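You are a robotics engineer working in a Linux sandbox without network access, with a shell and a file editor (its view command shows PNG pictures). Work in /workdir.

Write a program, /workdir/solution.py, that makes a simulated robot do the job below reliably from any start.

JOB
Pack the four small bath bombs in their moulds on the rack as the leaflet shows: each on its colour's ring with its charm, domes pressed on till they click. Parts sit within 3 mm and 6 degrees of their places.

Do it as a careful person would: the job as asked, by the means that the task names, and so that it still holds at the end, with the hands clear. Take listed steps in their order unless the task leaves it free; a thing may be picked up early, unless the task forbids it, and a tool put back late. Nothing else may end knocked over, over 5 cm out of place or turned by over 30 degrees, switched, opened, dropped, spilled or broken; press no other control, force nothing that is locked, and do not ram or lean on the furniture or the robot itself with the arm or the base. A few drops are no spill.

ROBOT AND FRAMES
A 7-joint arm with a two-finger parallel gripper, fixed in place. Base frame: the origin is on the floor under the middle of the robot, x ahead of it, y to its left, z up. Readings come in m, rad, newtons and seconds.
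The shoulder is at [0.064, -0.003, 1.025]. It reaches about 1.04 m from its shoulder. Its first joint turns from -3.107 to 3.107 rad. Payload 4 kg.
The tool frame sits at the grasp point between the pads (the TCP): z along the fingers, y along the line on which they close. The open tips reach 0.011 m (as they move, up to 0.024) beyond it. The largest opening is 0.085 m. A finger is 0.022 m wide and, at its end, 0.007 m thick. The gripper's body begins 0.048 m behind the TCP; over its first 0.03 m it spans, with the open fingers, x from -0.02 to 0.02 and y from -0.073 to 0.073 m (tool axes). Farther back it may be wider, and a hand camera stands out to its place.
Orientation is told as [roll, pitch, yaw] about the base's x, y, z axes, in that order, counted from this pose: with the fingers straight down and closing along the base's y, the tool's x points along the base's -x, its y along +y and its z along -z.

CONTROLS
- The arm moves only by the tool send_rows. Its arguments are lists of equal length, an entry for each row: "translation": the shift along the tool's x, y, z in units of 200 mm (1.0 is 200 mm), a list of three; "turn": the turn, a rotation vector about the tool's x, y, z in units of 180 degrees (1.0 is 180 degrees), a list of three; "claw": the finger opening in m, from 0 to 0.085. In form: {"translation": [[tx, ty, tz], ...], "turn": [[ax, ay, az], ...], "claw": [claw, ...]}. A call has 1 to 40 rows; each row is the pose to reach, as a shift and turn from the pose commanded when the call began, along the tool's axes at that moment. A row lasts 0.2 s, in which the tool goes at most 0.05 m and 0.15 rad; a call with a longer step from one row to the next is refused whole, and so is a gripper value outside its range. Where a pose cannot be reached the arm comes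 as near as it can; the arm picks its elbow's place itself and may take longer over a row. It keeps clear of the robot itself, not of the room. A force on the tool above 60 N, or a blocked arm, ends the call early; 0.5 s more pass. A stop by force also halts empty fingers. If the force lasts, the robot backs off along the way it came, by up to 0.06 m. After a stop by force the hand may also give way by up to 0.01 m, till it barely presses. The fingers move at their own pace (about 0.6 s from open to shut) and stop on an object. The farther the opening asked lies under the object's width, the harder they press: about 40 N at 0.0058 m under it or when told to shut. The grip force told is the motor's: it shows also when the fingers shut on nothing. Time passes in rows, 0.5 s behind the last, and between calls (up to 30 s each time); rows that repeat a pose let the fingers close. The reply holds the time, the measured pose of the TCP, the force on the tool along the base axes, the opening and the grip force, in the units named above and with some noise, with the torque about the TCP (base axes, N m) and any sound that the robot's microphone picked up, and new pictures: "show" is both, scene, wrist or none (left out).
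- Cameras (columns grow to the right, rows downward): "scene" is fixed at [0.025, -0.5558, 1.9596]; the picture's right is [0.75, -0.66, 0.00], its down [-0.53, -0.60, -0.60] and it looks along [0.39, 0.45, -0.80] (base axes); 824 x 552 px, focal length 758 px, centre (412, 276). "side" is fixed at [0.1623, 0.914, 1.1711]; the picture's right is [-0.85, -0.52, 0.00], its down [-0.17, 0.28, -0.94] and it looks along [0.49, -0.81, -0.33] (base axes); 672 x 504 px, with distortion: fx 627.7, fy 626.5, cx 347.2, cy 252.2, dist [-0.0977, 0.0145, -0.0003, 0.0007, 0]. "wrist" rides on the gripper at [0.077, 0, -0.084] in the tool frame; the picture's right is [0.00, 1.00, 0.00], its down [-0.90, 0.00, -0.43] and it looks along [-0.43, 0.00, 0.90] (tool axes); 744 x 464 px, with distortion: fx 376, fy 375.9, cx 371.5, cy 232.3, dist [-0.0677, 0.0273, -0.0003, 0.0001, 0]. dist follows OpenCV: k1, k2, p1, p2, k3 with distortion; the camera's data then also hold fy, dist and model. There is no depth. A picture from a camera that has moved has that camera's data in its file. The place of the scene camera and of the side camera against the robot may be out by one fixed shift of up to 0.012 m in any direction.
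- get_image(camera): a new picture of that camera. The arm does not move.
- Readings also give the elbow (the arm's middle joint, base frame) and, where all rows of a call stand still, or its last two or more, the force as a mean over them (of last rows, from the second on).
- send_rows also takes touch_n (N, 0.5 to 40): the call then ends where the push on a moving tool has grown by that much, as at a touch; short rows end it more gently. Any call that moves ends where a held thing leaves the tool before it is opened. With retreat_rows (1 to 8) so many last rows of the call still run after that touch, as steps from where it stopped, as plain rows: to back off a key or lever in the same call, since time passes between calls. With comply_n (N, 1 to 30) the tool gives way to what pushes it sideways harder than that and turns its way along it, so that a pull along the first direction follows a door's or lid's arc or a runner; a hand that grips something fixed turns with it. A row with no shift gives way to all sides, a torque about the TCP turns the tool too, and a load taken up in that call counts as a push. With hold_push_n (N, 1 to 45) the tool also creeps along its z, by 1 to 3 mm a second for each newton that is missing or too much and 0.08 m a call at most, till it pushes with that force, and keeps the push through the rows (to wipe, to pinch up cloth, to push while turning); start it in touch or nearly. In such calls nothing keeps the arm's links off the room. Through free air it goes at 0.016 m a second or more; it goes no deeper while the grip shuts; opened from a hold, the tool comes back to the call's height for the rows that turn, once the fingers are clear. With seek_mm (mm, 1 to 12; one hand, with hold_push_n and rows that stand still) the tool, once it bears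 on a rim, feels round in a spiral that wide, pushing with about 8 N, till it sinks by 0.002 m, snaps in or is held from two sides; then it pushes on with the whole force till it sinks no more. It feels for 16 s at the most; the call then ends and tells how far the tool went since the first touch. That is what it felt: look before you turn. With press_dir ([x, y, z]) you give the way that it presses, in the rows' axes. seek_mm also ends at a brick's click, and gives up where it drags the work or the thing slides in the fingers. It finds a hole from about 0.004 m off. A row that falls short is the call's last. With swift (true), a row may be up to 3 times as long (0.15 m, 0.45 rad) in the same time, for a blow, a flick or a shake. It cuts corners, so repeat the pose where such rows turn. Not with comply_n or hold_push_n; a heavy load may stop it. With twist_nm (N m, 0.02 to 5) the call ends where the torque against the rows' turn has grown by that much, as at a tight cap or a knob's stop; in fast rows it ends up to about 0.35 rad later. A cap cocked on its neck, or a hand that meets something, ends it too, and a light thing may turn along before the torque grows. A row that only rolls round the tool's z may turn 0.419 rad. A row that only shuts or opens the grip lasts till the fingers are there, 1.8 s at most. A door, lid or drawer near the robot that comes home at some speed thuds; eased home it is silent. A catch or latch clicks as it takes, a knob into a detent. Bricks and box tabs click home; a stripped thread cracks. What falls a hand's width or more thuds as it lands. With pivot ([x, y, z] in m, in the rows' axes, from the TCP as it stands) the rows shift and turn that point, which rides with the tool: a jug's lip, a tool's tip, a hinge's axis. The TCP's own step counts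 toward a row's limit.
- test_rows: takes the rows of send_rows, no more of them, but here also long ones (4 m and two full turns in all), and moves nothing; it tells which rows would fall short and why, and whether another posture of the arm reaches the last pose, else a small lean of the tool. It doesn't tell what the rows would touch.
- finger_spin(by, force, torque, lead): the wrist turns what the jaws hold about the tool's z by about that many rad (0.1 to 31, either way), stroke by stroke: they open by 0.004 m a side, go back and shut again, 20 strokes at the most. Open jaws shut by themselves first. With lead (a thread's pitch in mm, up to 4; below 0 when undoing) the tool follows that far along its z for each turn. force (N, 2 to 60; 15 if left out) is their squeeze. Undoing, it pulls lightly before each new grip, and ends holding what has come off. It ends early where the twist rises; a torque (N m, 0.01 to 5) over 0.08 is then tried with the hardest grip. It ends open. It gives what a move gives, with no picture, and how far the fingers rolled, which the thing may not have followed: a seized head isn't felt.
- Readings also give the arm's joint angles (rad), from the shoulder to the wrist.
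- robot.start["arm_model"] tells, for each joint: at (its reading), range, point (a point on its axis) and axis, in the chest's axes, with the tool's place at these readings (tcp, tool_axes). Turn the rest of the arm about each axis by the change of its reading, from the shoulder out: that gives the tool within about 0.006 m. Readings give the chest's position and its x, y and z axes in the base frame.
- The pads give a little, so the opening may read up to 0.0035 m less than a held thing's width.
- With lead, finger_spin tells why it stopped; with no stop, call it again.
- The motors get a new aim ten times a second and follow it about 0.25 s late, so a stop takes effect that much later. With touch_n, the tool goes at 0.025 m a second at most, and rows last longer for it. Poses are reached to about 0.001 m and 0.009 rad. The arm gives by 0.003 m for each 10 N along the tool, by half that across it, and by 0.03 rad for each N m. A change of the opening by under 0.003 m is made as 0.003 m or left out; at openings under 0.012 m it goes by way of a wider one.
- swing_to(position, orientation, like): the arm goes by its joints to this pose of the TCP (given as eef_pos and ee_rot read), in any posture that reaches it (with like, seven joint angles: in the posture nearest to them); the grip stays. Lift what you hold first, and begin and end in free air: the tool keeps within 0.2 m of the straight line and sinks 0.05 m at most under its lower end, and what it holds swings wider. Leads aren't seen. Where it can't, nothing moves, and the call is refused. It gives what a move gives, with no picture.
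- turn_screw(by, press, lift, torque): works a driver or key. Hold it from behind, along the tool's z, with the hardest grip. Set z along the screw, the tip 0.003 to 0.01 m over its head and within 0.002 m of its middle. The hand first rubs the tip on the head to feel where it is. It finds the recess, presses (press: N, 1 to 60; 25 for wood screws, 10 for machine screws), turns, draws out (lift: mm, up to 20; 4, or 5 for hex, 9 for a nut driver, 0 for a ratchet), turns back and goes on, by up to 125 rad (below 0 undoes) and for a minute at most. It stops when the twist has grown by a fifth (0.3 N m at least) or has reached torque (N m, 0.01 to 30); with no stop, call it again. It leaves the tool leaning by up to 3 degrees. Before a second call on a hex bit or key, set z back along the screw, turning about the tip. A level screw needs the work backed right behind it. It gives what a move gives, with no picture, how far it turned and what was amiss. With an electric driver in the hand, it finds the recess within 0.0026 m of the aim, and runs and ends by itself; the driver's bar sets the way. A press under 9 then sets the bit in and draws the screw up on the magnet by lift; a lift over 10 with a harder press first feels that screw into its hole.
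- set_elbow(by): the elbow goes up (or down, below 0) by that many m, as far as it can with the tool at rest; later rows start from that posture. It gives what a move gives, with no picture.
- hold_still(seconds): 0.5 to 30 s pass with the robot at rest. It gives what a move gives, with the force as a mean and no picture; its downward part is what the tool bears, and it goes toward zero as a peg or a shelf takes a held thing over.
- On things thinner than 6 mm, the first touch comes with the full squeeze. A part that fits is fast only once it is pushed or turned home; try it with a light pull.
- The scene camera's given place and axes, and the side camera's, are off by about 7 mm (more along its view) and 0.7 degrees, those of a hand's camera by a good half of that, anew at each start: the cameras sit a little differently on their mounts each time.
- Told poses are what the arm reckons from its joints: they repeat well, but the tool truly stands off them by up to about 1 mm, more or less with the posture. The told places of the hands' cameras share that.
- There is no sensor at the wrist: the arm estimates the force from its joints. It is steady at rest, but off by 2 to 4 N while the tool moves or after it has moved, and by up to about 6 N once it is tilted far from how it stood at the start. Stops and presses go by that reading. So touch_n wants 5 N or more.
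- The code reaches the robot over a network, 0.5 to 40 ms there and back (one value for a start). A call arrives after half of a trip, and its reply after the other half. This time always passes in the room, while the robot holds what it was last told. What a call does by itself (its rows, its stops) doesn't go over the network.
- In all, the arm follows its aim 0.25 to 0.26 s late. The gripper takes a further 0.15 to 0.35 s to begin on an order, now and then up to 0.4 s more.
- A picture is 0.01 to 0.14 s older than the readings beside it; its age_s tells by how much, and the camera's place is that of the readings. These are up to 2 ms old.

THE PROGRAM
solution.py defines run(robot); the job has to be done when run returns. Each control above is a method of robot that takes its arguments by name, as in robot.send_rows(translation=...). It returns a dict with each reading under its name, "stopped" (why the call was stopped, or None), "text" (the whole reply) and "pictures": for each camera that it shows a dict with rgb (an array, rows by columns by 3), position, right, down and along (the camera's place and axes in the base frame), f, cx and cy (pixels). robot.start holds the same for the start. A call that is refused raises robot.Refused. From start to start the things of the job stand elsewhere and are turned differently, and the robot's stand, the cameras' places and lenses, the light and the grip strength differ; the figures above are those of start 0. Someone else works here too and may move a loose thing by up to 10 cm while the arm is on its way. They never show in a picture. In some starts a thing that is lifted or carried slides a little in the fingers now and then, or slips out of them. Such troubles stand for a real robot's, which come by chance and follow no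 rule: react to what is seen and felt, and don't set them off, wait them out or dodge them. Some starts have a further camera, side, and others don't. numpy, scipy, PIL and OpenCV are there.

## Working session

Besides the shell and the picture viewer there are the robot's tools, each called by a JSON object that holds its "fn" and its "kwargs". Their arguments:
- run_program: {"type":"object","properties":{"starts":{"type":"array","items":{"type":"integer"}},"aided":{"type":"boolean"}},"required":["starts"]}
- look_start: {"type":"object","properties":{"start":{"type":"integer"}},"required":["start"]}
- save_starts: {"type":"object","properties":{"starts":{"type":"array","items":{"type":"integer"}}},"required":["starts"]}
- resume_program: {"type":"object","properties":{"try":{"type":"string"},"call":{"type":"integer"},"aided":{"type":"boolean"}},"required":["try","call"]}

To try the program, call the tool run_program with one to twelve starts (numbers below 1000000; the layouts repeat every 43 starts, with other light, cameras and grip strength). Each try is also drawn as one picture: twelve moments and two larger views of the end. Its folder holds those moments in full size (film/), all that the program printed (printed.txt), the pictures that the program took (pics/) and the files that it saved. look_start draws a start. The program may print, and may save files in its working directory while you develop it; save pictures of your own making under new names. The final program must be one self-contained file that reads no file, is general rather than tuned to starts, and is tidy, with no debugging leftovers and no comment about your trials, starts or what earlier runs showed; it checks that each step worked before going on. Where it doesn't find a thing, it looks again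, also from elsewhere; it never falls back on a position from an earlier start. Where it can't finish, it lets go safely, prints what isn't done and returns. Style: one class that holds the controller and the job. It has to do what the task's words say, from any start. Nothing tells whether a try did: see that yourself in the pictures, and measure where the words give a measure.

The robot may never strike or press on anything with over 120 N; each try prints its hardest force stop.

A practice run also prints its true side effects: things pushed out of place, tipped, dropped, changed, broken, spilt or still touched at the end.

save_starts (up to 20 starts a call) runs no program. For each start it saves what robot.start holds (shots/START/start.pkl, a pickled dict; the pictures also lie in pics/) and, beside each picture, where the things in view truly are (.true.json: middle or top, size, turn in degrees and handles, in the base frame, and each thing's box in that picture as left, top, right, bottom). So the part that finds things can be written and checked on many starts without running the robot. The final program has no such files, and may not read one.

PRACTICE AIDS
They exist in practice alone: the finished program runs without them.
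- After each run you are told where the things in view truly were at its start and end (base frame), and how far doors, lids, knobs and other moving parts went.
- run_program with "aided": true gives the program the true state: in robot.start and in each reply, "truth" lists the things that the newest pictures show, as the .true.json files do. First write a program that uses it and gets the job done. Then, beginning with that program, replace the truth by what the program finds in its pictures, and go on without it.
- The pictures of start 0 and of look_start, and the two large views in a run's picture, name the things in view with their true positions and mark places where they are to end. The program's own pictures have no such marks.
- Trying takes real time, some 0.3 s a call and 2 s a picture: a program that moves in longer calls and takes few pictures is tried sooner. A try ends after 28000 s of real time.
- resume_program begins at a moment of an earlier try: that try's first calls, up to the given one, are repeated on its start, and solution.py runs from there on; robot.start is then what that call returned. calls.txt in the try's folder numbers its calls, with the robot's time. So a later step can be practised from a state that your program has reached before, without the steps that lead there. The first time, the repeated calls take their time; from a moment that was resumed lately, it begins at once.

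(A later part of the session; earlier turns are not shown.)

{"fn": "run_program", "kwargs": {"starts": [17,8,10,15,19,21,26,29], "aided": true}}

```text
start 17: the program ran to its end; ended at 864 s after 308 calls; force stops 0; side effects: none; picture: runs/017_start17/film.png
truly, at the start (base frame, m): mould rack middle [0.605, 0.0, 0.749], turned -90.0 degrees; mould cup middle [0.523, -0.159, 0.758], turned -87.0 degrees; small pink bath ball middle [0.561, 0.223, 0.767], turned -90.0 degrees; red heart charm middle [0.482, 0.418, 0.752], turned 60.0 degrees; mould cup middle [0.528, -0.245, 0.758], turned -87.0 degrees; small yellow bath ball middle [0.561, 0.371, 0.767], turned -90.0 degrees; purple flower charm middle [0.477, 0.295, 0.755], turned -70.0 degrees; mould cup middle [0.532, -0.332, 0.758], turned -87.0 degrees; small green bath ball middle [0.561, 0.149, 0.767], turned -90.0 degrees; orange star charm middle [0.479, 0.225, 0.757], turned -122.0 degrees; mould cup middle [0.537, -0.419, 0.758], turned -87.0 degrees; small blue bath ball middle [0.561, 0.297, 0.767], turned -90.0 degrees; teal fish charm middle [0.495, 0.158, 0.756], turned -90.0 degrees; mould dome middle [0.609, -0.154, 0.769], turned -87.0 degrees; mould dome middle [0.613, -0.241, 0.769], turned -87.0 degrees; mould dome middle [0.618, -0.328, 0.769], turned -87.0 degrees
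truly, at the end (base frame, m): mould rack middle [0.605, 0.0, 0.749], turned -90.0 degrees; mould cup middle [0.649, 0.043, 0.765], turned -116.0 degrees; small pink bath ball middle [0.649, 0.043, 0.782], turned 67.0 degrees; red heart charm middle [0.649, 0.043, 0.806], turned -90.0 degrees; mould cup middle [0.649, -0.043, 0.765], turned 175.0 degrees; small yellow bath ball middle [0.648, -0.043, 0.782], turned 167.0 degrees; purple flower charm middle [0.648, -0.043, 0.806], turned 92.0 degrees; mould cup middle [0.563, 0.043, 0.765], turned 178.0 degrees; small green bath ball middle [0.563, 0.043, 0.782], turned 23.0 degrees; orange star charm middle [0.562, 0.043, 0.806], turned 126.0 degrees; mould cup middle [0.563, -0.043, 0.765], turned 179.0 degrees; small blue bath ball middle [0.563, -0.043, 0.782], turned 26.0 degrees; teal fish charm middle [0.563, -0.042, 0.806], turned -94.0 degrees; mould dome middle [0.649, 0.043, 0.797], turned 15.0 degrees; mould dome middle [0.649, -0.043, 0.797], turned 178.0 degrees; mould dome middle [0.563, 0.043, 0.797], turned -136.0 degrees
[0.1,0.4,-0.6]
277   802     claw 67.0 67.6 0.0
280   808     guarded free [-0.6,-0.1,0.3] [-1.6 -0.7  1.1]
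281   811     guarded TOUCH [0.9,1.4,7.9] [-2.1 -0.9  2.1]
281   811   feel -0.1 [0.9,1.4,-0.1] lean 0 [-2.1 -0.9  2.1]
283   812     guarded free [0.5,-0.3,3.8] [-3.5 -0.6 15.3]
284   814      heard: snap
284   814     guarded free [0.7,-0.6,2.9] [-4.5 -0.6 20.5]
285   815   press True 1
285   815 BRING dome blue
287   823   inspect True 2 dome [621.5,-414.5,768.7] t0.1 | err [-27.5,-371.5,-28.3] t0 support=0.72 n0
287   823   plan cost 0.3 w 58.0 spare 14.0 lean 7->7 seated True lift 0.0 cpu 0.1
289   829     guarded free [0.3,-0.6,-0.5] [-1.6  0.1  1.1]
289   829   at grasp True [0.8,0.1,0.1] support=1.00 n0 dome [621.5,-414.5,768.7] t0.1 | err [-27.5,-371.5,-28.3] t0
290   830     claw 52.5 56.0 10.7
291   834   rack True [0.8,0.2,0.0]
291   834   in hand [0.0,0.0,1.6] 0.0 support=0.90 n0 dome [560.0,-42.8,858.2] t0.4 | err [-3.0,-85.8,61.2] t0
292   837     guarded free [0.6,0.3,-0.2] [-1.3 -0.1  2.5]
293   838     guarded free [0.0,-0.8,-0.2] [-1.4  0.   2.1]
294   839     guarded free [-0.1,0.9,0.0] [-1.2  0.8 -0.2]
295   841     guarded free [-0.2,-0.4,0.0] [-1.1 -1.5  1.6]
295   841   set down True [-0.2,-0.4,-1.5]
296   842     claw 67.0 67.6 0.0
299   849     guarded free [-0.9,-0.6,0.2] [-1.8 -0.9  1.2]
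300   852     guarded TOUCH [0.9,1.0,8.0] [-1.4 -1.   1.3]
300   852   feel -0.0 [0.9,1.0,-0.0] lean 0 [-1.4 -1.   1.3]
301   852     guarded free [-0.1,-0.7,3.4] [-2.2  0.   8.8]
302   853     guarded free [0.7,-0.4,3.9] [-3.6 -1.2 15. ]
303   854      heard: snap
303   854     guarded free [0.6,0.0,3.0] [-4.5 -1.2 19.8]
304   856   press True 1
304   856   home
308   864     claw 85.0 85.2 0.1
All four bath bombs are packed.
EVENTS
 86   262   ! pick failed yellow ball
 98   300   misplacement yellow ball 1.33 [1.4,0.6,1.3] 8.0
114   341   ! stopped stopped in row 5: the held thing left the tool; the commanded pose is 
114   341   ! lost green ball [561.3,142.5,810.2]
142   425 stock [533.3,260.7,739.8] tray [534.1,260.7,749.8]
147   443   at grasp False None none heart [480.2,419.4,751.8] t61.6 y73 | err [-1.8,1.4,-0.2] t62 y59
148   445   ! pick failed heart
157   479   rack False [0.0,0.0,0.0]
159   484   rack False [0.0,0.0,0.0]
165   499   misplacement heart 22.37 [1.1,-0.0,0.1] 134.2
177   530   misplacement heart 2.8 [1.3,0.8,-0.3] 16.9
232   694   misplacement fish 0.72 [0.0,-0.2,-0.9] 4.4
packed 16 calls 309 pics 145 time 863.5

start 8: the program ran to its end; ended at 703 s after 257 calls; force stops 0; side effects: none; picture: runs/017_start8/film.png
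truly, at the start (base frame, m): mould rack middle [0.704, -0.055, 0.749], turned -91.0 degrees; mould cup middle [0.608, -0.209, 0.758], turned -89.0 degrees; small pink bath ball middle [0.661, 0.173, 0.767], turned -90.0 degrees; red heart charm middle [0.595, 0.244, 0.756], turned -90.0 degrees; mould cup middle [0.609, -0.296, 0.758], turned -89.0 degrees; small yellow bath ball middle [0.661, 0.321, 0.767], turned -90.0 degrees; purple flower charm middle [0.595, 0.176, 0.756], turned -90.0 degrees; mould cup middle [0.61, -0.383, 0.758], turned -89.0 degrees; small green bath ball middle [0.661, 0.099, 0.767], turned -90.0 degrees; orange star charm middle [0.598, 0.349, 0.754], turned -177.0 degrees; mould cup middle [0.622, -0.483, 0.758], turned 8.0 degrees; small blue bath ball middle [0.661, 0.247, 0.767], turned -90.0 degrees; teal fish charm middle [0.577, 0.285, 0.755], turned 169.0 degrees; mould dome middle [0.694, -0.208, 0.769], turned -89.0 degrees; mould dome middle [0.695, -0.295, 0.769], turned -89.0 degrees; mould dome middle [0.696, -0.382, 0.769], turned -89.0 degrees
truly, at the end (base frame, m): mould rack middle [0.704, -0.055, 0.749], turned -91.0 degrees; mould cup middle [0.748, -0.012, 0.765], turned 178.0 degrees; small pink bath ball middle [0.749, -0.011, 0.782], turned -24.0 degrees; red heart charm middle [0.749, -0.011, 0.806], turned -92.0 degrees; mould cup middle [0.747, -0.099, 0.765], turned -179.0 degrees; small yellow bath ball middle [0.748, -0.099, 0.782], turned 3.0 degrees; purple flower charm middle [0.748, -0.1, 0.806], turned -30.0 degrees; mould cup middle [0.663, -0.011, 0.765], turned -172.0 degrees; small green bath ball middle [0.663, -0.01, 0.782], turned 20.0 degrees; orange star charm middle [0.664, -0.01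, 0.806], turned -91.0 degrees; mould cup middle [0.66, -0.098, 0.765], turned -86.0 degrees; small blue bath ball middle [0.661, -0.097, 0.782], turned -135.0 degrees; teal fish charm middle [0.661, -0.097, 0.806], turned -91.0 degrees; mould dome middle [0.748, -0.012, 0.797], turned 82.0 degrees; mould dome middle [0.747, -0.099, 0.797], turned 3.0 degrees; mould dome middle [0.663, -0.011, 0.797], turned -41.0 degrees
216   598   press True 1
216   598 BRING dome green
218   606   inspect True 2 dome [694.9,-381.5,768.1] t0.3 | err [-1.1,0.5,-0.9] t0 support=0.72 n0
218   606   plan cost 0.8 w 58.0 spare 14.0 lean 8->8 seated True lift 0.0 cpu 0.1
220   614     guarded free [0.3,-0.7,-0.3] [0.4 0.9 1.8]
220   614   at grasp True [0.7,-0.0,-0.1] support=0.96 n0 dome [694.9,-381.5,768.1] t0.3 | err [-1.1,0.5,-0.9] t0
221   616     claw 52.5 55.9 17.2
222   620   in hand [0.0,-0.0,0.9] 0.1 support=0.90 n0 dome [659.9,-9.5,856.7] t0.1 | err [-1.1,0.5,-2.3] t0
223   623     guarded free [-0.2,-0.2,-0.8] [0.9 1.1 0.9]
224   625     guarded free [1.0,0.0,0.4] [0.4 1.3 0.1]
224   625   set down True [1.1,0.0,-1.1]
225   626     claw 67.0 67.2 0.1
228   633     guarded free [0.3,-0.8,0.0] [0.8 1.1 0.1]
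229   635     guarded TOUCH [0.5,0.5,7.8] [0.7 1.2 1.8]
229   635   feel -0.2 [0.5,0.5,-0.2] lean 0 [0.7 1.2 1.8]
231   637     guarded free [0.0,-0.1,3.8] [-0.5  1.4 12.5]
232   638     guarded free [0.3,-0.3,4.1] [-1.5  1.  18. ]
233   639      heard: snap
233   639     guarded free [0.1,0.1,2.7] [-3.8  0.1 22. ]
234   640   press True 1
234   640 BRING dome blue
236   650   inspect True 2 dome [696.0,-468.4,768.0] t0.4 | err [-51.0,-369.4,-29.0] t0 support=0.69 n0
236   650   plan cost 2.0 w 58.0 spare 14.0 lean 22->23 seated True lift 0.0 cpu 0.1
238   657     guarded free [-0.6,-0.2,-0.6] [1.  1.4 2.1]
238   657   at grasp True [0.9,-0.9,-0.0] support=0.94 n0 dome [696.0,-468.4,768.0] t0.4 | err [-51.0,-369.4,-29.0] t0
239   659     claw 52.5 56.4 20.4
240   662   in hand [0.0,0.0,0.0] 0.0 none dome [659.5,-96.9,858.6] t0.0 | err [-3.5,-85.9,61.6] t0
241   665     guarded free [-0.3,0.7,-0.6] [0.9 0.  0.8]
242   666     guarded free [0.1,-0.1,0.1] [ 0.3 -0.1  1.2]
243   668     guarded TOUCH [0.1,0.3,1.9] [-0.2  0.4  2.3]
243   668   set down True [0.2,0.2,0.4]
244   670     claw 67.0 67.7 0.0
247   677     guarded free [-0.2,1.1,-0.7] [-0.8  0.3  1. ]
248   679     guarded TOUCH [0.6,-0.8,7.9] [-0.2  1.2  1.7]
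248   679   feel -0.1 [0.6,-0.8,-0.1] lean 0 [-0.2  1.2  1.7]
250   681     guarded free [0.9,-0.2,3.8] [-0.9  0.8 12.3]
251   682     guarded free [0.9,-0.2,3.8] [-0.6  0.6 18.4]
252   683      heard: snap
252   683     guarded free [0.3,0.2,2.9] [-0.5  0.1 22. ]
253   684   press True 1
253   684   home
257   703     claw 85.0 84.8 0.0
All four bath bombs are packed.
EVENTS
 68   202   misplacement cup 0.71 [-0.8,-0.9,1.7] 4.3
packed 16 calls 258 pics 113 time 703.0

start 10: the program ran to its end; ended at 717 s after 264 calls; force stops 0; side effects: none; picture: runs/017_start10/film.png
truly, at the start (base frame, m): mould rack middle [0.663, 0.1, 0.749], turned -93.0 degrees; mould cup middle [0.569, -0.06, 0.758], turned -90.0 degrees; small pink bath ball middle [0.611, 0.323, 0.767], turned -90.0 degrees; red heart charm middle [0.545, 0.394, 0.756], turned -90.0 degrees; mould cup middle [0.569, -0.147, 0.758], turned -90.0 degrees; small yellow bath ball middle [0.611, 0.471, 0.767], turned -90.0 degrees; purple flower charm middle [0.521, 0.231, 0.759], turned -174.0 degrees; mould cup middle [0.581, -0.235, 0.758], turned 92.0 degrees; small green bath ball middle [0.611, 0.249, 0.767], turned -90.0 degrees; orange star charm middle [0.543, 0.493, 0.753], turned 83.0 degrees; mould cup middle [0.569, -0.321, 0.758], turned -90.0 degrees; small blue bath ball middle [0.611, 0.397, 0.767], turned -90.0 degrees; teal fish charm middle [0.521, 0.283, 0.759], turned 179.0 degrees; mould dome middle [0.655, -0.06, 0.769], turned -90.0 degrees; mould dome middle [0.655, -0.147, 0.769], turned -90.0 degrees; mould dome middle [0.655, -0.234, 0.769], turned -90.0 degrees
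truly, at the end (base frame, m): mould rack middle [0.663, 0.1, 0.749], turned -93.0 degrees; mould cup middle [0.709, 0.141, 0.765], turned 170.0 degrees; small pink bath ball middle [0.71, 0.14, 0.782], turned 23.0 degrees; red heart charm middle [0.709, 0.14, 0.806], turned -94.0 degrees; mould cup middle [0.705, 0.055, 0.765], turned 177.0 degrees; small yellow bath ball middle [0.705, 0.055, 0.782], turned -134.0 degrees; purple flower charm middle [0.706, 0.055, 0.806], turned 148.0 degrees; mould cup middle [0.623, 0.146, 0.765], turned -14.0 degrees; small green bath ball middle [0.624, 0.145, 0.782], turned 110.0 degrees; orange star charm middle [0.625, 0.147, 0.806], turned -20.0 degrees; mould cup middle [0.619, 0.059, 0.765], turned 173.0 degrees; small blue bath ball middle [0.619, 0.06, 0.782], turned 98.0 degrees; teal fish charm middle [0.619, 0.06, 0.806], turned -95.0 degrees; mould dome middle [0.709, 0.141, 0.797], turned 60.0 degrees; mould dome middle [0.705, 0.055, 0.797], turned 70.0 degrees; mould dome middle [0.619, 0.059, 0.797], turned 64.0 degrees
5.5,-162.9,0.3] t0 support=0.95 n0
225   628   plan cost 0.1 w 58.0 spare 14.0 lean 0->0 seated True lift 0.0 cpu 0.2
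227   634     guarded free [0.1,0.1,-0.2] [ 0.   0.5 -0.7]
227   634   at grasp True [-0.4,-0.5,0.2] support=0.97 n0 dome [655.5,-319.9,769.3] t0.0 | err [45.5,-162.9,0.3] t0
228   636     claw 52.5 56.4 20.4
229   641   in hand [0.0,0.0,2.2] 0.2 support=0.73 n0 dome [623.7,147.1,857.0] t0.3 | err [-85.3,6.1,60.0] t0
230   644     guarded free [0.6,-0.0,-0.4] [-0.7 -0.4  0.4]
231   645     guarded free [-0.2,-0.5,-0.0] [-0.4  0.9 -0.8]
232   646     guarded free [0.5,0.1,-0.0] [-0.6  0.6 -1.4]
233   648     guarded free [-0.4,0.3,-0.1] [ 1.2 -0.6  0.3]
233   648   set down True [-0.4,0.3,-1.6]
234   649     claw 67.0 67.2 0.1
237   656     guarded free [-0.9,-0.3,-0.4] [ 1.2 -0.3 -1.1]
238   658     guarded TOUCH [0.6,0.3,7.6] [ 0.7 -0.9  1.1]
238   658   feel -0.4 [0.6,0.3,-0.4] lean 0 [ 0.7 -0.9  1.1]
240   660     guarded free [0.3,0.1,3.9] [ 0.2 -1.5 12.1]
241   660     guarded free [0.5,0.3,3.8] [-0.9 -1.6 18.4]
242   661      heard: snap
242   661     guarded free [0.8,0.3,3.0] [-2.4 -0.5 22. ]
243   663   press True 1
243   663 BRING dome blue
245   671   inspect True 2 dome [610.2,-155.3,769.4] t1.1 | err [0.2,1.7,0.4] t0 support=0.81 n0
245   671   plan cost 0.1 w 58.0 spare 14.0 lean 1->0 seated True lift 0.0 cpu 0.2
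247   677     guarded free [0.2,-0.5,-0.7] [-0.2  1.7  0.2]
247   677   at grasp True [0.6,-1.0,-0.1] support=0.96 n0 dome [610.2,-155.3,769.4] t1.1 | err [0.2,1.7,0.4] t0
248   679     claw 52.5 56.4 20.2
249   685   in hand [-0.0,0.0,1.9] 0.1 support=0.84 n0 dome [617.9,61.3,855.8] t0.3 | err [0.9,0.3,-1.2] t2
250   688     guarded free [-0.0,0.4,0.3] [ 0.4  0.6 -1.4]
251   690     guarded TOUCH [0.5,-0.7,2.5] [0.  1.6 0.7]
251   690   set down True [0.4,-0.7,1.0]
252   691     claw 67.0 67.6 0.0
255   697     guarded free [-0.0,0.4,-0.2] [-0.4  0.5 -0.3]
256   700     guarded TOUCH [0.8,-0.1,7.8] [ 0.1 -1.1  0.2]
256   700   feel -0.2 [0.8,-0.1,-0.2] lean 0 [ 0.1 -1.1  0.2]
258   701     guarded free [0.2,0.1,3.8] [-0.4 -0.3 11.8]
259   702      heard: snap
259   702     guarded free [0.2,0.5,2.8] [-2.7  0.7 17.5]
260   704   press True 1
260   704   home
264   717     claw 85.0 84.8 0.0
All four bath bombs are packed.
EVENTS
221   616   inspect False 2 dome [655.6,-233.0,769.0] t0.3 | err [45.6,-76.0,0.0] t0 none
223   622 stock [655.6,-233.0,739.7] tray [586.1,360.8,749.7]
packed 16 calls 265 pics 118 time 716.8

start 15: the program ran to its end; ended at 998 s after 363 calls; force stops 0; side effects: none; picture: runs/017_start15/film.png
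truly, at the start (base frame, m): mould rack middle [0.667, -0.003, 0.749], turned -94.0 degrees; mould cup middle [0.569, -0.16, 0.758], turned -90.0 degrees; small pink bath ball middle [0.611, 0.223, 0.767], turned -90.0 degrees; red heart charm middle [0.526, 0.285, 0.759], turned -38.0 degrees; mould cup middle [0.569, -0.247, 0.758], turned -90.0 degrees; small yellow bath ball middle [0.611, 0.371, 0.767], turned -90.0 degrees; purple flower charm middle [0.545, 0.226, 0.756], turned -90.0 degrees; mould cup middle [0.569, -0.334, 0.758], turned -90.0 degrees; small green bath ball middle [0.611, 0.149, 0.767], turned -90.0 degrees; orange star charm middle [0.546, 0.362, 0.756], turned -90.0 degrees; mould cup middle [0.569, -0.421, 0.758], turned -90.0 degrees; small blue bath ball middle [0.611, 0.297, 0.767], turned -90.0 degrees; teal fish charm middle [0.56, 0.124, 0.752], turned -163.0 degrees; mould dome middle [0.655, -0.16, 0.769], turned -90.0 degrees; mould dome middle [0.655, -0.247, 0.769], turned -90.0 degrees; mould dome middle [0.643, -0.336, 0.769], turned 1.0 degrees
truly, at the end (base frame, m): mould rack middle [0.667, -0.003, 0.749], turned -94.0 degrees; mould cup middle [0.714, 0.037, 0.765], turned -178.0 degrees; small pink bath ball middle [0.714, 0.037, 0.782], turned 42.0 degrees; red heart charm middle [0.713, 0.037, 0.806], turned -91.0 degrees; mould cup middle [0.708, -0.049, 0.765], turned -177.0 degrees; small yellow bath ball middle [0.708, -0.048, 0.782], turned -159.0 degrees; purple flower charm middle [0.709, -0.048, 0.806], turned -155.0 degrees; mould cup middle [0.627, 0.042, 0.765], turned -180.0 degrees; small green bath ball middle [0.628, 0.042, 0.782], turned 90.0 degrees; orange star charm middle [0.627, 0.042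, 0.806], turned 51.0 degrees; mould cup middle [0.622, -0.043, 0.765], turned -178.0 degrees; small blue bath ball middle [0.621, -0.043, 0.782], turned 23.0 degrees; teal fish charm middle [0.621, -0.043, 0.806], turned -96.0 degrees; mould dome middle [0.714, 0.037, 0.797], turned 143.0 degrees; mould dome middle [0.708, -0.049, 0.797], turned -15.0 degrees; mould dome middle [0.627, 0.042, 0.797], turned 150.0 degrees
guarded free [0.8,0.1,3.9] [-2.9 -0.4 14.8]
339   942      heard: snap
339   942     guarded free [0.9,0.0,2.8] [-4.  -1.6 18.5]
340   943   press True 1
340   943 BRING dome blue
342   952   inspect True 2 dome [654.6,-420.0,769.4] t0.6 | err [-53.4,-371.0,-27.6] t0 support=0.67 n0
342   952   plan cost 0.4 w 58.0 spare 14.0 lean 7->8 seated True lift 0.0 cpu 0.1
344   960     guarded free [-0.5,0.7,-0.3] [ 0.6 -1.4  2. ]
344   960   at grasp True [0.9,-0.6,-0.0] support=0.99 n0 dome [654.6,-420.0,769.4] t0.6 | err [-53.4,-371.0,-27.6] t0
345   961     claw 52.5 56.4 15.6
346   965   in hand [-0.0,-0.0,0.7] 0.2 support=0.75 n0 dome [621.0,-42.8,857.5] t0.3 | err [-6.0,-84.8,60.5] t0
347   968     guarded free [0.3,-0.6,0.3] [ 0.2 -1.7  1.4]
348   969     guarded free [-0.5,0.2,0.4] [ 0.  -2.   0.6]
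349   970     guarded free [0.4,-0.1,-0.5] [-1.5 -1.1  0.9]
350   972     guarded free [0.3,0.1,1.3] [ 0.4 -1.3  3.2]
350   972   set down True [0.2,0.1,-0.2]
351   974     claw 67.0 67.5 0.1
354   980     guarded free [0.3,0.3,0.2] [ 0.1 -2.2  2.6]
355   983     guarded TOUCH [0.6,-0.4,7.8] [ 0.5 -1.8  2.2]
355   983   feel -0.2 [0.6,-0.3,-0.2] lean 0 [ 0.5 -1.8  2.2]
357   984     guarded free [0.4,-0.3,3.8] [-2.3 -0.6 13.7]
358   985      heard: snap
358   985     guarded free [0.7,0.2,2.9] [-2.6 -0.1 18.5]
359   987   press True 1
359   987   home
363   998     claw 85.0 85.3 0.0
All four bath bombs are packed.
EVENTS
174   481   plan cost 37.8 w 25.1 spare 14.0 lean 8->53 seated False lift 0 cpu 0.9
180   495   ! stopped stopped in row 1: the held thing left the tool; the commanded pose is 
180   495   set down False [-0.3,-0.2,11.3]
180   495   ! lost fish [596.9,173.6,784.1]
184   510   inspect False 4 fish [596.9,173.6,769.6] t89.5 y-166 | err [-23.1,39.6,17.6] t90 y-114 none
186   518 stock [596.9,173.6,739.6] tray [584.4,259.7,749.6]
189   528   plan cost 34.7 w 25.2 spare 14.0 lean 4->45 seated False lift 0 cpu 0.4
191   534   at grasp False None none fish [620.7,134.3,751.5] t91.5 y-113 | err [16.7,-76.7,-0.5] t90 y-126
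192   536   ! pick failed fish
195   546   inspect False 3 fish [620.7,134.3,751.5] t91.5 y-113 | err [16.7,-76.7,-0.5] t90 y-126 none
197   552 stock [620.7,134.3,739.6] tray [584.3,260.0,749.6]
205   579   ! pick failed fish
208   591   plan cost 31.1 w 25.5 spare 14.0 lean 13->37 seated False lift 0 cpu 0.4
220   625   plan cost 30.6 w 25.5 spare 14.0 lean 17->31 seated False lift 0 cpu 0.7
packed 16 calls 364 pics 169 time 998.4

start 19: the program ran to its end; ended at 783 s after 283 calls; force stops 0; side effects: none; picture: runs/017_start19/film.png
truly, at the start (base frame, m): mould rack middle [0.668, -0.098, 0.749], turned -94.0 degrees; mould cup middle [0.551, -0.258, 0.758], turned -89.0 degrees; small pink bath ball middle [0.6, 0.136, 0.767], turned -90.0 degrees; red heart charm middle [0.534, 0.208, 0.756], turned -90.0 degrees; mould cup middle [0.553, -0.345, 0.758], turned -89.0 degrees; small yellow bath ball middle [0.601, 0.284, 0.767], turned -90.0 degrees; purple flower charm middle [0.534, 0.14, 0.756], turned -90.0 degrees; mould cup middle [0.536, -0.432, 0.758], turned 9.0 degrees; small green bath ball middle [0.6, 0.062, 0.767], turned -90.0 degrees; orange star charm middle [0.536, 0.276, 0.756], turned -90.0 degrees; mould cup middle [0.564, -0.539, 0.758], turned 114.0 degrees; small blue bath ball middle [0.601, 0.21, 0.767], turned -90.0 degrees; teal fish charm middle [0.57, 0.079, 0.752], turned 84.0 degrees; mould dome middle [0.637, -0.256, 0.769], turned -89.0 degrees; mould dome middle [0.639, -0.343, 0.769], turned -89.0 degrees; mould dome middle [0.641, -0.43, 0.769], turned -89.0 degrees
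truly, at the end (base frame, m): mould rack middle [0.668, -0.098, 0.749], turned -94.0 degrees; mould cup middle [0.715, -0.058, 0.765], turned -172.0 degrees; small pink bath ball middle [0.715, -0.057, 0.782], turned 122.0 degrees; red heart charm middle [0.715, -0.057, 0.806], turned -94.0 degrees; mould cup middle [0.709, -0.145, 0.765], turned 180.0 degrees; small yellow bath ball middle [0.709, -0.145, 0.782], turned 26.0 degrees; purple flower charm middle [0.709, -0.144, 0.806], turned -34.0 degrees; mould cup middle [0.629, -0.053, 0.765], turned -84.0 degrees; small green bath ball middle [0.629, -0.054, 0.782], turned 85.0 degrees; orange star charm middle [0.629, -0.055, 0.806], turned 122.0 degrees; mould cup middle [0.623, -0.138, 0.765], turned -142.0 degrees; small blue bath ball middle [0.623, -0.138, 0.782], turned 107.0 degrees; teal fish charm middle [0.623, -0.138, 0.806], turned -95.0 degrees; mould dome middle [0.715, -0.058, 0.797], turned 173.0 degrees; mould dome middle [0.709, -0.145, 0.797], turned -161.0 degrees; mould dome middle [0.629, -0.053, 0.797], turned -138.0 degrees

245   690   inspect True 2 dome [641.2,-429.6,769.7] t0.3 | err [0.2,0.4,0.7] t0 support=0.75 n0
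245   690   plan cost 0.4 w 58.0 spare 14.0 lean 7->7 seated True lift 0.0 cpu 0.1
247   696     guarded free [-0.4,-0.2,-0.6] [-2.  -1.8  1.3]
247   696   at grasp True [-0.2,0.2,-0.1] support=0.97 n0 dome [641.2,-429.6,769.7] t0.3 | err [0.2,0.4,0.7] t0
248   698     claw 52.5 56.4 15.0
249   702   in hand [-0.0,0.0,0.6] 0.1 support=0.64 n0 dome [631.3,-51.7,858.2] t0.1 | err [0.3,0.3,0.2] t0
250   705     guarded free [-0.1,-0.5,0.2] [ 0.3 -1.3  1.5]
251   707     guarded TOUCH [0.3,0.5,3.1] [-1.6 -1.7  1.2]
251   707   set down True [0.3,0.5,1.6]
252   708     claw 67.0 67.5 0.1
255   715     guarded free [-0.2,0.1,-0.3] [-0.3 -1.6  1.1]
256   717     guarded TOUCH [0.4,0.4,7.8] [-2.1  0.2  1.1]
256   717   feel -0.2 [0.4,0.4,-0.2] lean 0 [-2.1  0.2  1.1]
258   719     guarded free [0.5,-0.3,3.9] [-1.8  0.  12.9]
259   720      heard: snap
259   720     guarded free [0.6,-0.2,2.7] [-2.5 -1.2 15.6]
260   722   press True 1
260   722 BRING dome blue
262   729   inspect True 2 dome [643.1,-516.9,768.0] t0.5 | err [-65.9,-371.9,-29.0] t0 support=0.91 n0
262   729   plan cost 1.0 w 58.0 spare 14.0 lean 15->15 seated True lift 0.0 cpu 0.1
264   735     guarded free [0.2,0.2,-0.0] [-1.3 -2.   0.5]
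264   735   at grasp True [0.2,-0.3,0.1] support=0.90 n0 dome [643.1,-516.9,768.0] t0.5 | err [-65.9,-371.9,-29.0] t0
265   736     claw 52.5 56.4 16.4
266   742   in hand [0.0,0.0,0.0] 0.0 none dome [622.6,-138.3,857.4] t0.0 | err [-6.4,-85.3,60.4] t0
267   745     guarded free [-0.4,-0.4,0.2] [ 0.2 -0.6  0. ]
268   746     guarded free [1.0,0.3,0.5] [-1.2 -1.4 -1.1]
269   746     guarded free [-0.2,0.0,-0.9] [-1.6 -1.2 -0.9]
270   749     guarded free [-0.1,-0.4,0.6] [ 0.4 -0.3  0.3]
270   749   set down True [-0.1,-0.4,-0.9]
271   750     claw 67.0 67.2 0.0
274   757     guarded free [0.3,-0.2,0.0] [-0.8 -2.3  0. ]
275   759     guarded TOUCH [0.6,0.3,7.7] [-1.2 -1.5  0.9]
275   759   feel -0.3 [0.6,0.3,-0.3] lean 0 [-1.2 -1.5  0.9]
277   761     guarded free [0.5,-0.4,3.8] [-3.4 -2.5 12.9]
278   762      heard: snap
278   762     guarded free [0.3,-0.5,3.2] [-3.4 -1.8 18.4]
279   763   press True 1
279   763   home
283   783     claw 85.0 85.3 0.1
All four bath bombs are packed.
EVENTS
170   492   plan cost 30.7 w 25.5 spare 14.0 lean 14->31 seated False lift 0 cpu 0.4
194   564   misplacement fish 19.74 [0.1,-0.4,-0.4] 118.4
packed 16 calls 284 pics 124 time 782.9

start 21: the program ran to its end; ended at 647 s after 215 calls; force stops 0; side effects: none; picture: runs/017_start21/film.png
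truly, at the start (base frame, m): mould rack middle [0.667, -0.052, 0.749], turned -89.0 degrees; mould cup middle [0.569, -0.21, 0.758], turned -90.0 degrees; small pink bath ball middle [0.606, 0.185, 0.767], turned -89.0 degrees; red heart charm middle [0.554, 0.358, 0.755], turned -156.0 degrees; mould cup middle [0.569, -0.297, 0.758], turned -90.0 degrees; small yellow bath ball middle [0.603, 0.333, 0.767], turned -89.0 degrees; purple flower charm middle [0.54, 0.186, 0.756], turned -89.0 degrees; mould cup middle [0.569, -0.384, 0.758], turned -90.0 degrees; small green bath ball middle [0.607, 0.111, 0.767], turned -89.0 degrees; orange star charm middle [0.52, 0.324, 0.755], turned -169.0 degrees; mould cup middle [0.569, -0.471, 0.758], turned -90.0 degrees; small blue bath ball middle [0.604, 0.259, 0.767], turned -89.0 degrees; teal fish charm middle [0.523, 0.136, 0.755], turned 40.0 degrees; mould dome middle [0.655, -0.21, 0.769], turned -90.0 degrees; mould dome middle [0.655, -0.297, 0.769], turned -90.0 degrees; mould dome middle [0.655, -0.384, 0.769], turned -90.0 degrees
truly, at the end (base frame, m): mould rack middle [0.667, -0.052, 0.749], turned -89.0 degrees; mould cup middle [0.71, -0.094, 0.765], turned -175.0 degrees; small pink bath ball middle [0.71, -0.008, 0.782], turned 15.0 degrees; red heart charm middle [0.554, 0.358, 0.755], turned -156.0 degrees; mould cup middle [0.709, -0.008, 0.765], turned 167.0 degrees; small yellow bath ball middle [0.711, -0.093, 0.782], turned 33.0 degrees; purple flower charm middle [0.711, -0.093, 0.806], turned -28.0 degrees; mould cup middle [0.624, -0.096, 0.765], turned 172.0 degrees; small green bath ball middle [0.624, -0.009, 0.782], turned 36.0 degrees; orange star charm middle [0.624, -0.008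, 0.806], turned -18.0 degrees; mould cup middle [0.624, -0.01, 0.765], turned 178.0 degrees; small blue bath ball middle [0.625, -0.096, 0.782], turned -133.0 degrees; teal fish charm middle [0.625, -0.095, 0.806], turned -91.0 degrees; mould dome middle [0.655, -0.21, 0.769], turned -90.0 degrees; mould dome middle [0.655, -0.297, 0.769], turned -90.0 degrees; mould dome middle [0.655, -0.384, 0.769], turned -90.0 degrees
0 27.7 24.3
188   571   in hand [0.2,-0.3,0.5] 3.5 misfit=0.39 support=1.00 lead=1.00 n1 fish [623.4,-95.5,830.4] t3.9 y-88 | err [-0.6,0.5,-0.6] t2 y-90
189   572     guarded free [0.5,0.3,-0.1] [-0.1  0.2  0.6]
190   573     guarded free [-0.4,0.5,-0.1] [0.  0.4 0.8]
191   574     guarded free [-0.1,-0.3,0.7] [0.  0.4 0.3]
192   576     guarded free [1.1,0.2,0.9] [0.5 0.6 3.6]
192   576   set down True [1.1,0.1,-0.6]
193   578     claw 36.7 37.1 0.1
196   586   inspect True 2 fish [623.6,-94.3,805.9] t1.2 y-91 | err [-1.4,0.7,-0.1] t0 y-91 misfit=0.28 support=1.00 lead=1.00 n2
196   586   misplacement fish 0.43 [-0.2,0.2,0.2] 2.7
196   586 BRING charm green
199   595   inspect True 3 star [518.4,325.1,754.2] t11.3 y48 | err [-0.6,1.1,-0.8] t10 y-168 misfit=0.54 support=0.96 lead=0.38 n3
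199   595   plan cost 2.0 w 23.9 spare 14.0 lean 11->7 seated True lift 0.0 cpu 1.6
201   605     guarded free [-0.7,0.4,-1.2] [0.8 0.  0. ]
201   605   at grasp True [0.1,1.6,1.5] misfit=0.37 support=0.91 lead=1.00 n1 star [518.4,325.1,754.2] t11.3 y48 | err [-0.6,1.1,-0.8] t10 y-168
202   607     claw 18.4 25.2 24.4
203   614   in hand [0.4,-0.1,-0.4] 3.9 misfit=0.39 support=0.92 lead=1.00 n1 star [622.1,-8.5,832.0] t3.3 y-159 | err [-0.9,-0.5,-0.0] t1 y-16
204   616     guarded free [0.4,-0.6,-0.4] [0.5 1.3 0.7]
205   617     guarded free [-0.6,0.4,0.6] [ 0.1  0.9 -0.2]
206   618     guarded free [0.6,-0.3,-0.5] [0.1 0.9 0.4]
207   620     guarded free [0.4,-0.2,1.7] [0.9 0.8 3.5]
207   620   set down True [0.4,-0.1,0.2]
208   622     claw 34.2 34.6 0.1
211   629   inspect True 2 star [622.2,-8.4,805.8] t1.9 y-161 | err [-1.8,-0.4,-0.2] t0 y-18 misfit=0.27 support=0.97 lead=1.00 n2
211   629   misplacement star 0.21 [0.2,0.4,0.1] 1.9
211   629   home
215   647     claw 85.0 85.3 0.1
Not done: charm on the pink ring, dome on the pink ring, dome on the yellow ring, dome on the green ring, dome on the blue ring
EVENTS
 31    99   inspect False 2 cup [567.5,-296.0,758.4] t2.0 | err [-25.5,-65.0,0.4] t0 none
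 33   106 stock [567.5,-296.0,739.7] tray [577.9,221.2,749.7]
146   423 stock [577.9,221.2,739.7] tray [577.3,222.1,749.7]
149   434   ! no plan heart
152   444   ! no plan heart
155   454   ! no plan heart
159   470   ! no plan heart
162   481   ! no plan heart
165   492   ! no plan heart
168   502   ! no plan heart
171   512   ! no plan heart
174   522   ! no plan heart
178   537   ! no plan heart
181   548 !! FAILED charm pink
packed 11 calls 216 pics 125 time 647.0

start 26: the program ran to its end; ended at 886 s after 314 calls; force stops 0; side effects: none; picture: runs/017_start26/film.png
truly, at the start (base frame, m): mould rack middle [0.705, 0.0, 0.749], turned -90.0 degrees; mould cup middle [0.626, -0.156, 0.758], turned -90.0 degrees; small pink bath ball middle [0.654, 0.223, 0.767], turned -90.0 degrees; red heart charm middle [0.587, 0.294, 0.756], turned -90.0 degrees; mould cup middle [0.626, -0.243, 0.758], turned -90.0 degrees; small yellow bath ball middle [0.653, 0.371, 0.767], turned -90.0 degrees; purple flower charm middle [0.597, 0.409, 0.759], turned -9.0 degrees; mould cup middle [0.626, -0.33, 0.758], turned -90.0 degrees; small green bath ball middle [0.655, 0.149, 0.767], turned -90.0 degrees; orange star charm middle [0.589, 0.362, 0.756], turned -90.0 degrees; mould cup middle [0.609, -0.411, 0.758], turned -112.0 degrees; small blue bath ball middle [0.654, 0.297, 0.767], turned -90.0 degrees; teal fish charm middle [0.623, 0.227, 0.752], turned -85.0 degrees; mould dome middle [0.712, -0.156, 0.769], turned -90.0 degrees; mould dome middle [0.712, -0.243, 0.769], turned -90.0 degrees; mould dome middle [0.712, -0.33, 0.769], turned -90.0 degrees
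truly, at the end (base frame, m): mould rack middle [0.705, 0.0, 0.749], turned -90.0 degrees; mould cup middle [0.748, 0.043, 0.765], turned -176.0 degrees; small pink bath ball middle [0.748, 0.044, 0.782], turned -160.0 degrees; red heart charm middle [0.748, 0.044, 0.806], turned -90.0 degrees; mould cup middle [0.748, -0.043, 0.765], turned -178.0 degrees; small yellow bath ball middle [0.748, -0.043, 0.782], turned -10.0 degrees; purple flower charm middle [0.748, -0.044, 0.806], turned -150.0 degrees; mould cup middle [0.662, -0.044, 0.765], turned -178.0 degrees; small green bath ball middle [0.663, 0.043, 0.782], turned 34.0 degrees; orange star charm middle [0.662, 0.043, 0.806], turned 126.0 degrees; mould cup middle [0.662, 0.043, 0.765], turned 167.0 degrees; small blue bath ball middle [0.662, -0.043, 0.782], turned -135.0 degrees; teal fish charm middle [0.662, -0.044, 0.806], turned -92.0 degrees; mould dome middle [0.748, 0.043, 0.797], turned 67.0 degrees; mould dome middle [0.712, -0.243, 0.769], turned -90.0 degrees; mould dome middle [0.748, -0.043, 0.797], turned -89.0 degrees
1.  -0.7  0.7]
284   795     guarded free [0.0,-0.3,-0.3] [-0.6 -0.1 -0.3]
284   795   set down True [0.0,-0.3,-1.8]
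285   797     claw 67.0 67.0 0.1
288   804     guarded free [-0.1,-0.1,0.4] [-1.2 -0.4  0.7]
289   806     guarded TOUCH [0.8,0.1,7.8] [-0.1 -1.   1.8]
289   806   feel -0.2 [0.8,0.1,-0.2] lean 0 [-0.1 -1.   1.8]
291   808     guarded free [0.4,0.0,3.8] [-0.6 -0.5 11.7]
292   809     guarded free [0.7,0.3,3.7] [-1.2  0.1 16.6]
293   810      heard: snap
293   810     guarded free [1.2,-0.1,3.2] [-3.   0.  21.4]
294   811   press True 1
294   811 BRING dome blue
296   820 stock [661.1,-43.8,739.6] tray [627.6,259.5,749.6]
296   820       cup [713.7,-235.1,763.7] t0.5 | err [-34.3,-192.1,-1.3] t0
298   827 stock [674.1,-290.7,739.6] tray [627.6,259.5,749.6]
298   827       cup [713.7,-235.1,763.7] t0.5 | err [-34.3,-192.1,-1.3] t0
300   835 stock [644.1,269.3,739.6] tray [626.3,259.8,749.6]
302   840 stock [644.1,-0.7,739.6] tray [626.3,259.8,749.6]
302   840       cup [713.7,-235.1,763.7] t0.5 | err [-34.3,-192.1,-1.3] t0
304   847 stock [624.1,499.3,739.6] tray [626.5,260.0,749.6]
306   855 stock [804.1,-0.7,739.6] tray [626.5,260.0,749.6]
306   855       cup [713.7,-235.1,763.7] t0.5 | err [-34.3,-192.1,-1.3] t0
308   865 stock [644.1,-500.7,739.6] tray [626.5,260.0,749.6]
308   865       cup [713.7,-235.1,763.7] t0.5 | err [-34.3,-192.1,-1.3] t0
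310   875 stock [804.1,-250.7,739.6] tray [626.5,260.0,749.6]
310   875       cup [713.7,-235.1,763.7] t0.5 | err [-34.3,-192.1,-1.3] t0
310   875 !! FAILED dome blue
310   875   home
314   886     claw 85.0 85.3 0.0
Not done: dome on the blue ring
EVENTS
 47   146   ! stopped stopped in row 17: the held thing left the tool; the commanded pose is
 47   146   ! lost cup [660.0,43.0,822.8]
 49   153   inspect False 2 cup [660.2,42.9,769.6] t0.5 | err [1.2,27.9,-2.4] t0 none
 51   160 stock [660.2,42.9,739.6] tray [627.6,259.5,749.6]
 58   185   set down False [0.6,0.4,34.3]
 60   188   set down False [0.4,0.2,33.7]
 62   191   set down False [-1.4,0.3,34.1]
 64   194   set down False [0.3,-0.6,34.1]
 66   197   set down False [1.5,-0.5,34.3]
 68   200   set down False [0.2,0.7,34.1]
 87   252 stock [661.2,-44.2,739.6] tray [627.6,259.5,749.6]
191   552   plan cost 31.0 w 25.3 spare 14.0 lean 10->38 seated False lift 0 cpu 0.4
195   562   ! stopped stopped in row 3: the held thing left the tool; the commanded pose is 
195   562   ! lost fish [627.0,225.3,797.0]
packed 15 calls 315 pics 158 time 886.0

start 29: the program ran to its end; ended at 819 s after 269 calls; force stops 0; side effects: none; picture: runs/017_start29/film.png
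truly, at the start (base frame, m): mould rack middle [0.555, -0.1, 0.749], turned -90.0 degrees; mould cup middle [0.461, -0.253, 0.758], turned -91.0 degrees; small pink bath ball middle [0.511, 0.123, 0.767], turned -90.0 degrees; red heart charm middle [0.426, 0.072, 0.759], turned -103.0 degrees; mould cup middle [0.46, -0.34, 0.758], turned -91.0 degrees; small yellow bath ball middle [0.511, 0.271, 0.767], turned -90.0 degrees; purple flower charm middle [0.445, 0.126, 0.756], turned -90.0 degrees; mould cup middle [0.458, -0.427, 0.758], turned -91.0 degrees; small green bath ball middle [0.511, 0.049, 0.767], turned -90.0 degrees; orange star charm middle [0.425, 0.263, 0.759], turned 140.0 degrees; mould cup middle [0.457, -0.514, 0.758], turned -91.0 degrees; small blue bath ball middle [0.511, 0.197, 0.767], turned -90.0 degrees; teal fish charm middle [0.45, 0.293, 0.752], turned -2.0 degrees; mould dome middle [0.547, -0.254, 0.769], turned -91.0 degrees; mould dome middle [0.546, -0.341, 0.769], turned -91.0 degrees; mould dome middle [0.544, -0.428, 0.769], turned -91.0 degrees
truly, at the end (base frame, m): mould rack middle [0.501, -0.09, 0.749], turned -89.0 degrees; mould cup middle [0.545, -0.132, 0.765], turned 178.0 degrees; small pink bath ball middle [0.545, -0.046, 0.782], turned 35.0 degrees; red heart charm middle [0.544, -0.046, 0.806], turned -89.0 degrees; mould cup middle [0.544, -0.046, 0.765], turned 171.0 degrees; small yellow bath ball middle [0.546, -0.133, 0.782], turned -31.0 degrees; purple flower charm middle [0.546, -0.133, 0.806], turned 90.0 degrees; mould cup middle [0.46, -0.133, 0.765], turned 26.0 degrees; small green bath ball middle [0.458, -0.047, 0.782], turned 12.0 degrees; orange star charm middle [0.459, -0.046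, 0.806], turned -87.0 degrees; mould cup middle [0.458, -0.047, 0.765], turned -158.0 degrees; small blue bath ball middle [0.459, -0.134, 0.782], turned -23.0 degrees; teal fish charm middle [0.459, -0.134, 0.806], turned -90.0 degrees; mould dome middle [0.545, -0.132, 0.797], turned 104.0 degrees; mould dome middle [0.544, -0.046, 0.797], turned -51.0 degrees; mould dome middle [0.46, -0.133, 0.797], turned -153.0 degrees
=0.94 n0
233   727   plan cost 0.3 w 58.0 spare 14.0 lean 7->7 seated True lift 0.0 cpu 0.2
235   733     guarded free [-0.6,0.2,-0.7] [ 0.8 -0.7  0.7]
235   733   at grasp True [0.2,0.3,-0.1] support=0.99 n0 dome [543.6,-428.9,769.1] t0.3 | err [-0.4,-0.9,0.1] t0
236   734     claw 52.5 56.3 14.8
237   738   in hand [-0.0,-0.0,2.1] 0.3 support=0.97 n0 dome [458.9,-133.4,855.6] t0.7 | err [-1.1,-0.4,-1.4] t1
238   740     guarded free [0.2,0.3,0.2] [ 1.1  1.  -1. ]
239   743     guarded free [0.1,0.1,0.3] [ 1.3 -0.2 -1.7]
239   743   set down True [0.1,0.1,-1.2]
240   744     claw 67.0 66.7 0.1
243   751     guarded free [-0.4,1.2,-0.4] [ 1.3  0.6 -0.8]
244   753     guarded TOUCH [0.4,-0.7,7.8] [ 0.9  1.  -1.6]
244   753   feel -0.2 [0.4,-0.7,-0.2] lean 0 [ 0.9  1.  -1.6]
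246   755     guarded free [0.7,-0.2,3.8] [-1.   1.1 13.6]
247   756      heard: snap
247   756     guarded free [0.6,-0.3,3.1] [-1.6  0.  20.7]
248   757   press True 1
248   757 BRING dome green
250   765   inspect True 2 dome [542.1,-515.0,768.7] t1.0 | err [-2.9,-383.0,-28.3] t0 support=0.80 n0
250   765   plan cost 0.3 w 58.0 spare 14.0 lean 7->7 seated True lift 0.0 cpu 0.2
252   771     guarded free [0.0,-0.5,-0.3] [ 0.5 -0.2 -0.8]
252   771   at grasp True [-0.0,-0.0,-0.1] support=0.99 n0 dome [542.1,-515.0,768.7] t1.0 | err [-2.9,-383.0,-28.3] t0
253   772     claw 52.5 56.3 18.0
254   779   in hand [-0.0,-0.0,0.5] 0.2 support=0.60 n0 dome [455.8,-47.8,858.2] t0.3 | err [-4.2,85.2,61.2] t0
255   782     guarded free [0.3,0.4,0.9] [ 0.7 -0.2 -0.6]
256   784     guarded TOUCH [0.2,0.4,3.8] [-0.3 -0.9  0.2]
256   784   set down True [0.2,0.4,2.3]
257   785     claw 67.0 66.7 0.0
260   792     guarded free [-0.1,0.8,-0.0] [ 0.  -0.4 -1.5]
261   795     guarded TOUCH [0.9,-0.4,7.9] [ 1.3 -1.7 -0.8]
261   795   feel -0.1 [0.9,-0.4,-0.1] lean 0 [ 1.3 -1.7 -0.8]
263   796     guarded free [0.4,-0.3,3.8] [ 0.1 -1.3 14.8]
264   797      heard: snap
264   797     guarded free [0.2,-0.1,3.1] [-1.4 -1.  21.5]
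265   799   press True 1
265   799   home
269   819     claw 85.0 84.7 0.0
All four bath bombs are packed.
EVENTS
142   458   at grasp False None none heart [426.3,70.9,758.0] t12.8 y-103 | err [0.3,-1.1,-1.0] t14 y-103
143   459   ! pick failed heart
148   487   at grasp False None none heart [426.0,71.0,758.2] t12.5 y-103 | err [0.0,-1.0,-0.8] t14 y-103
149   489   ! pick failed heart
181   587 stock [484.8,159.2,739.5] tray [484.0,159.0,749.5]
packed 16 calls 270 pics 125 time 818.6
```

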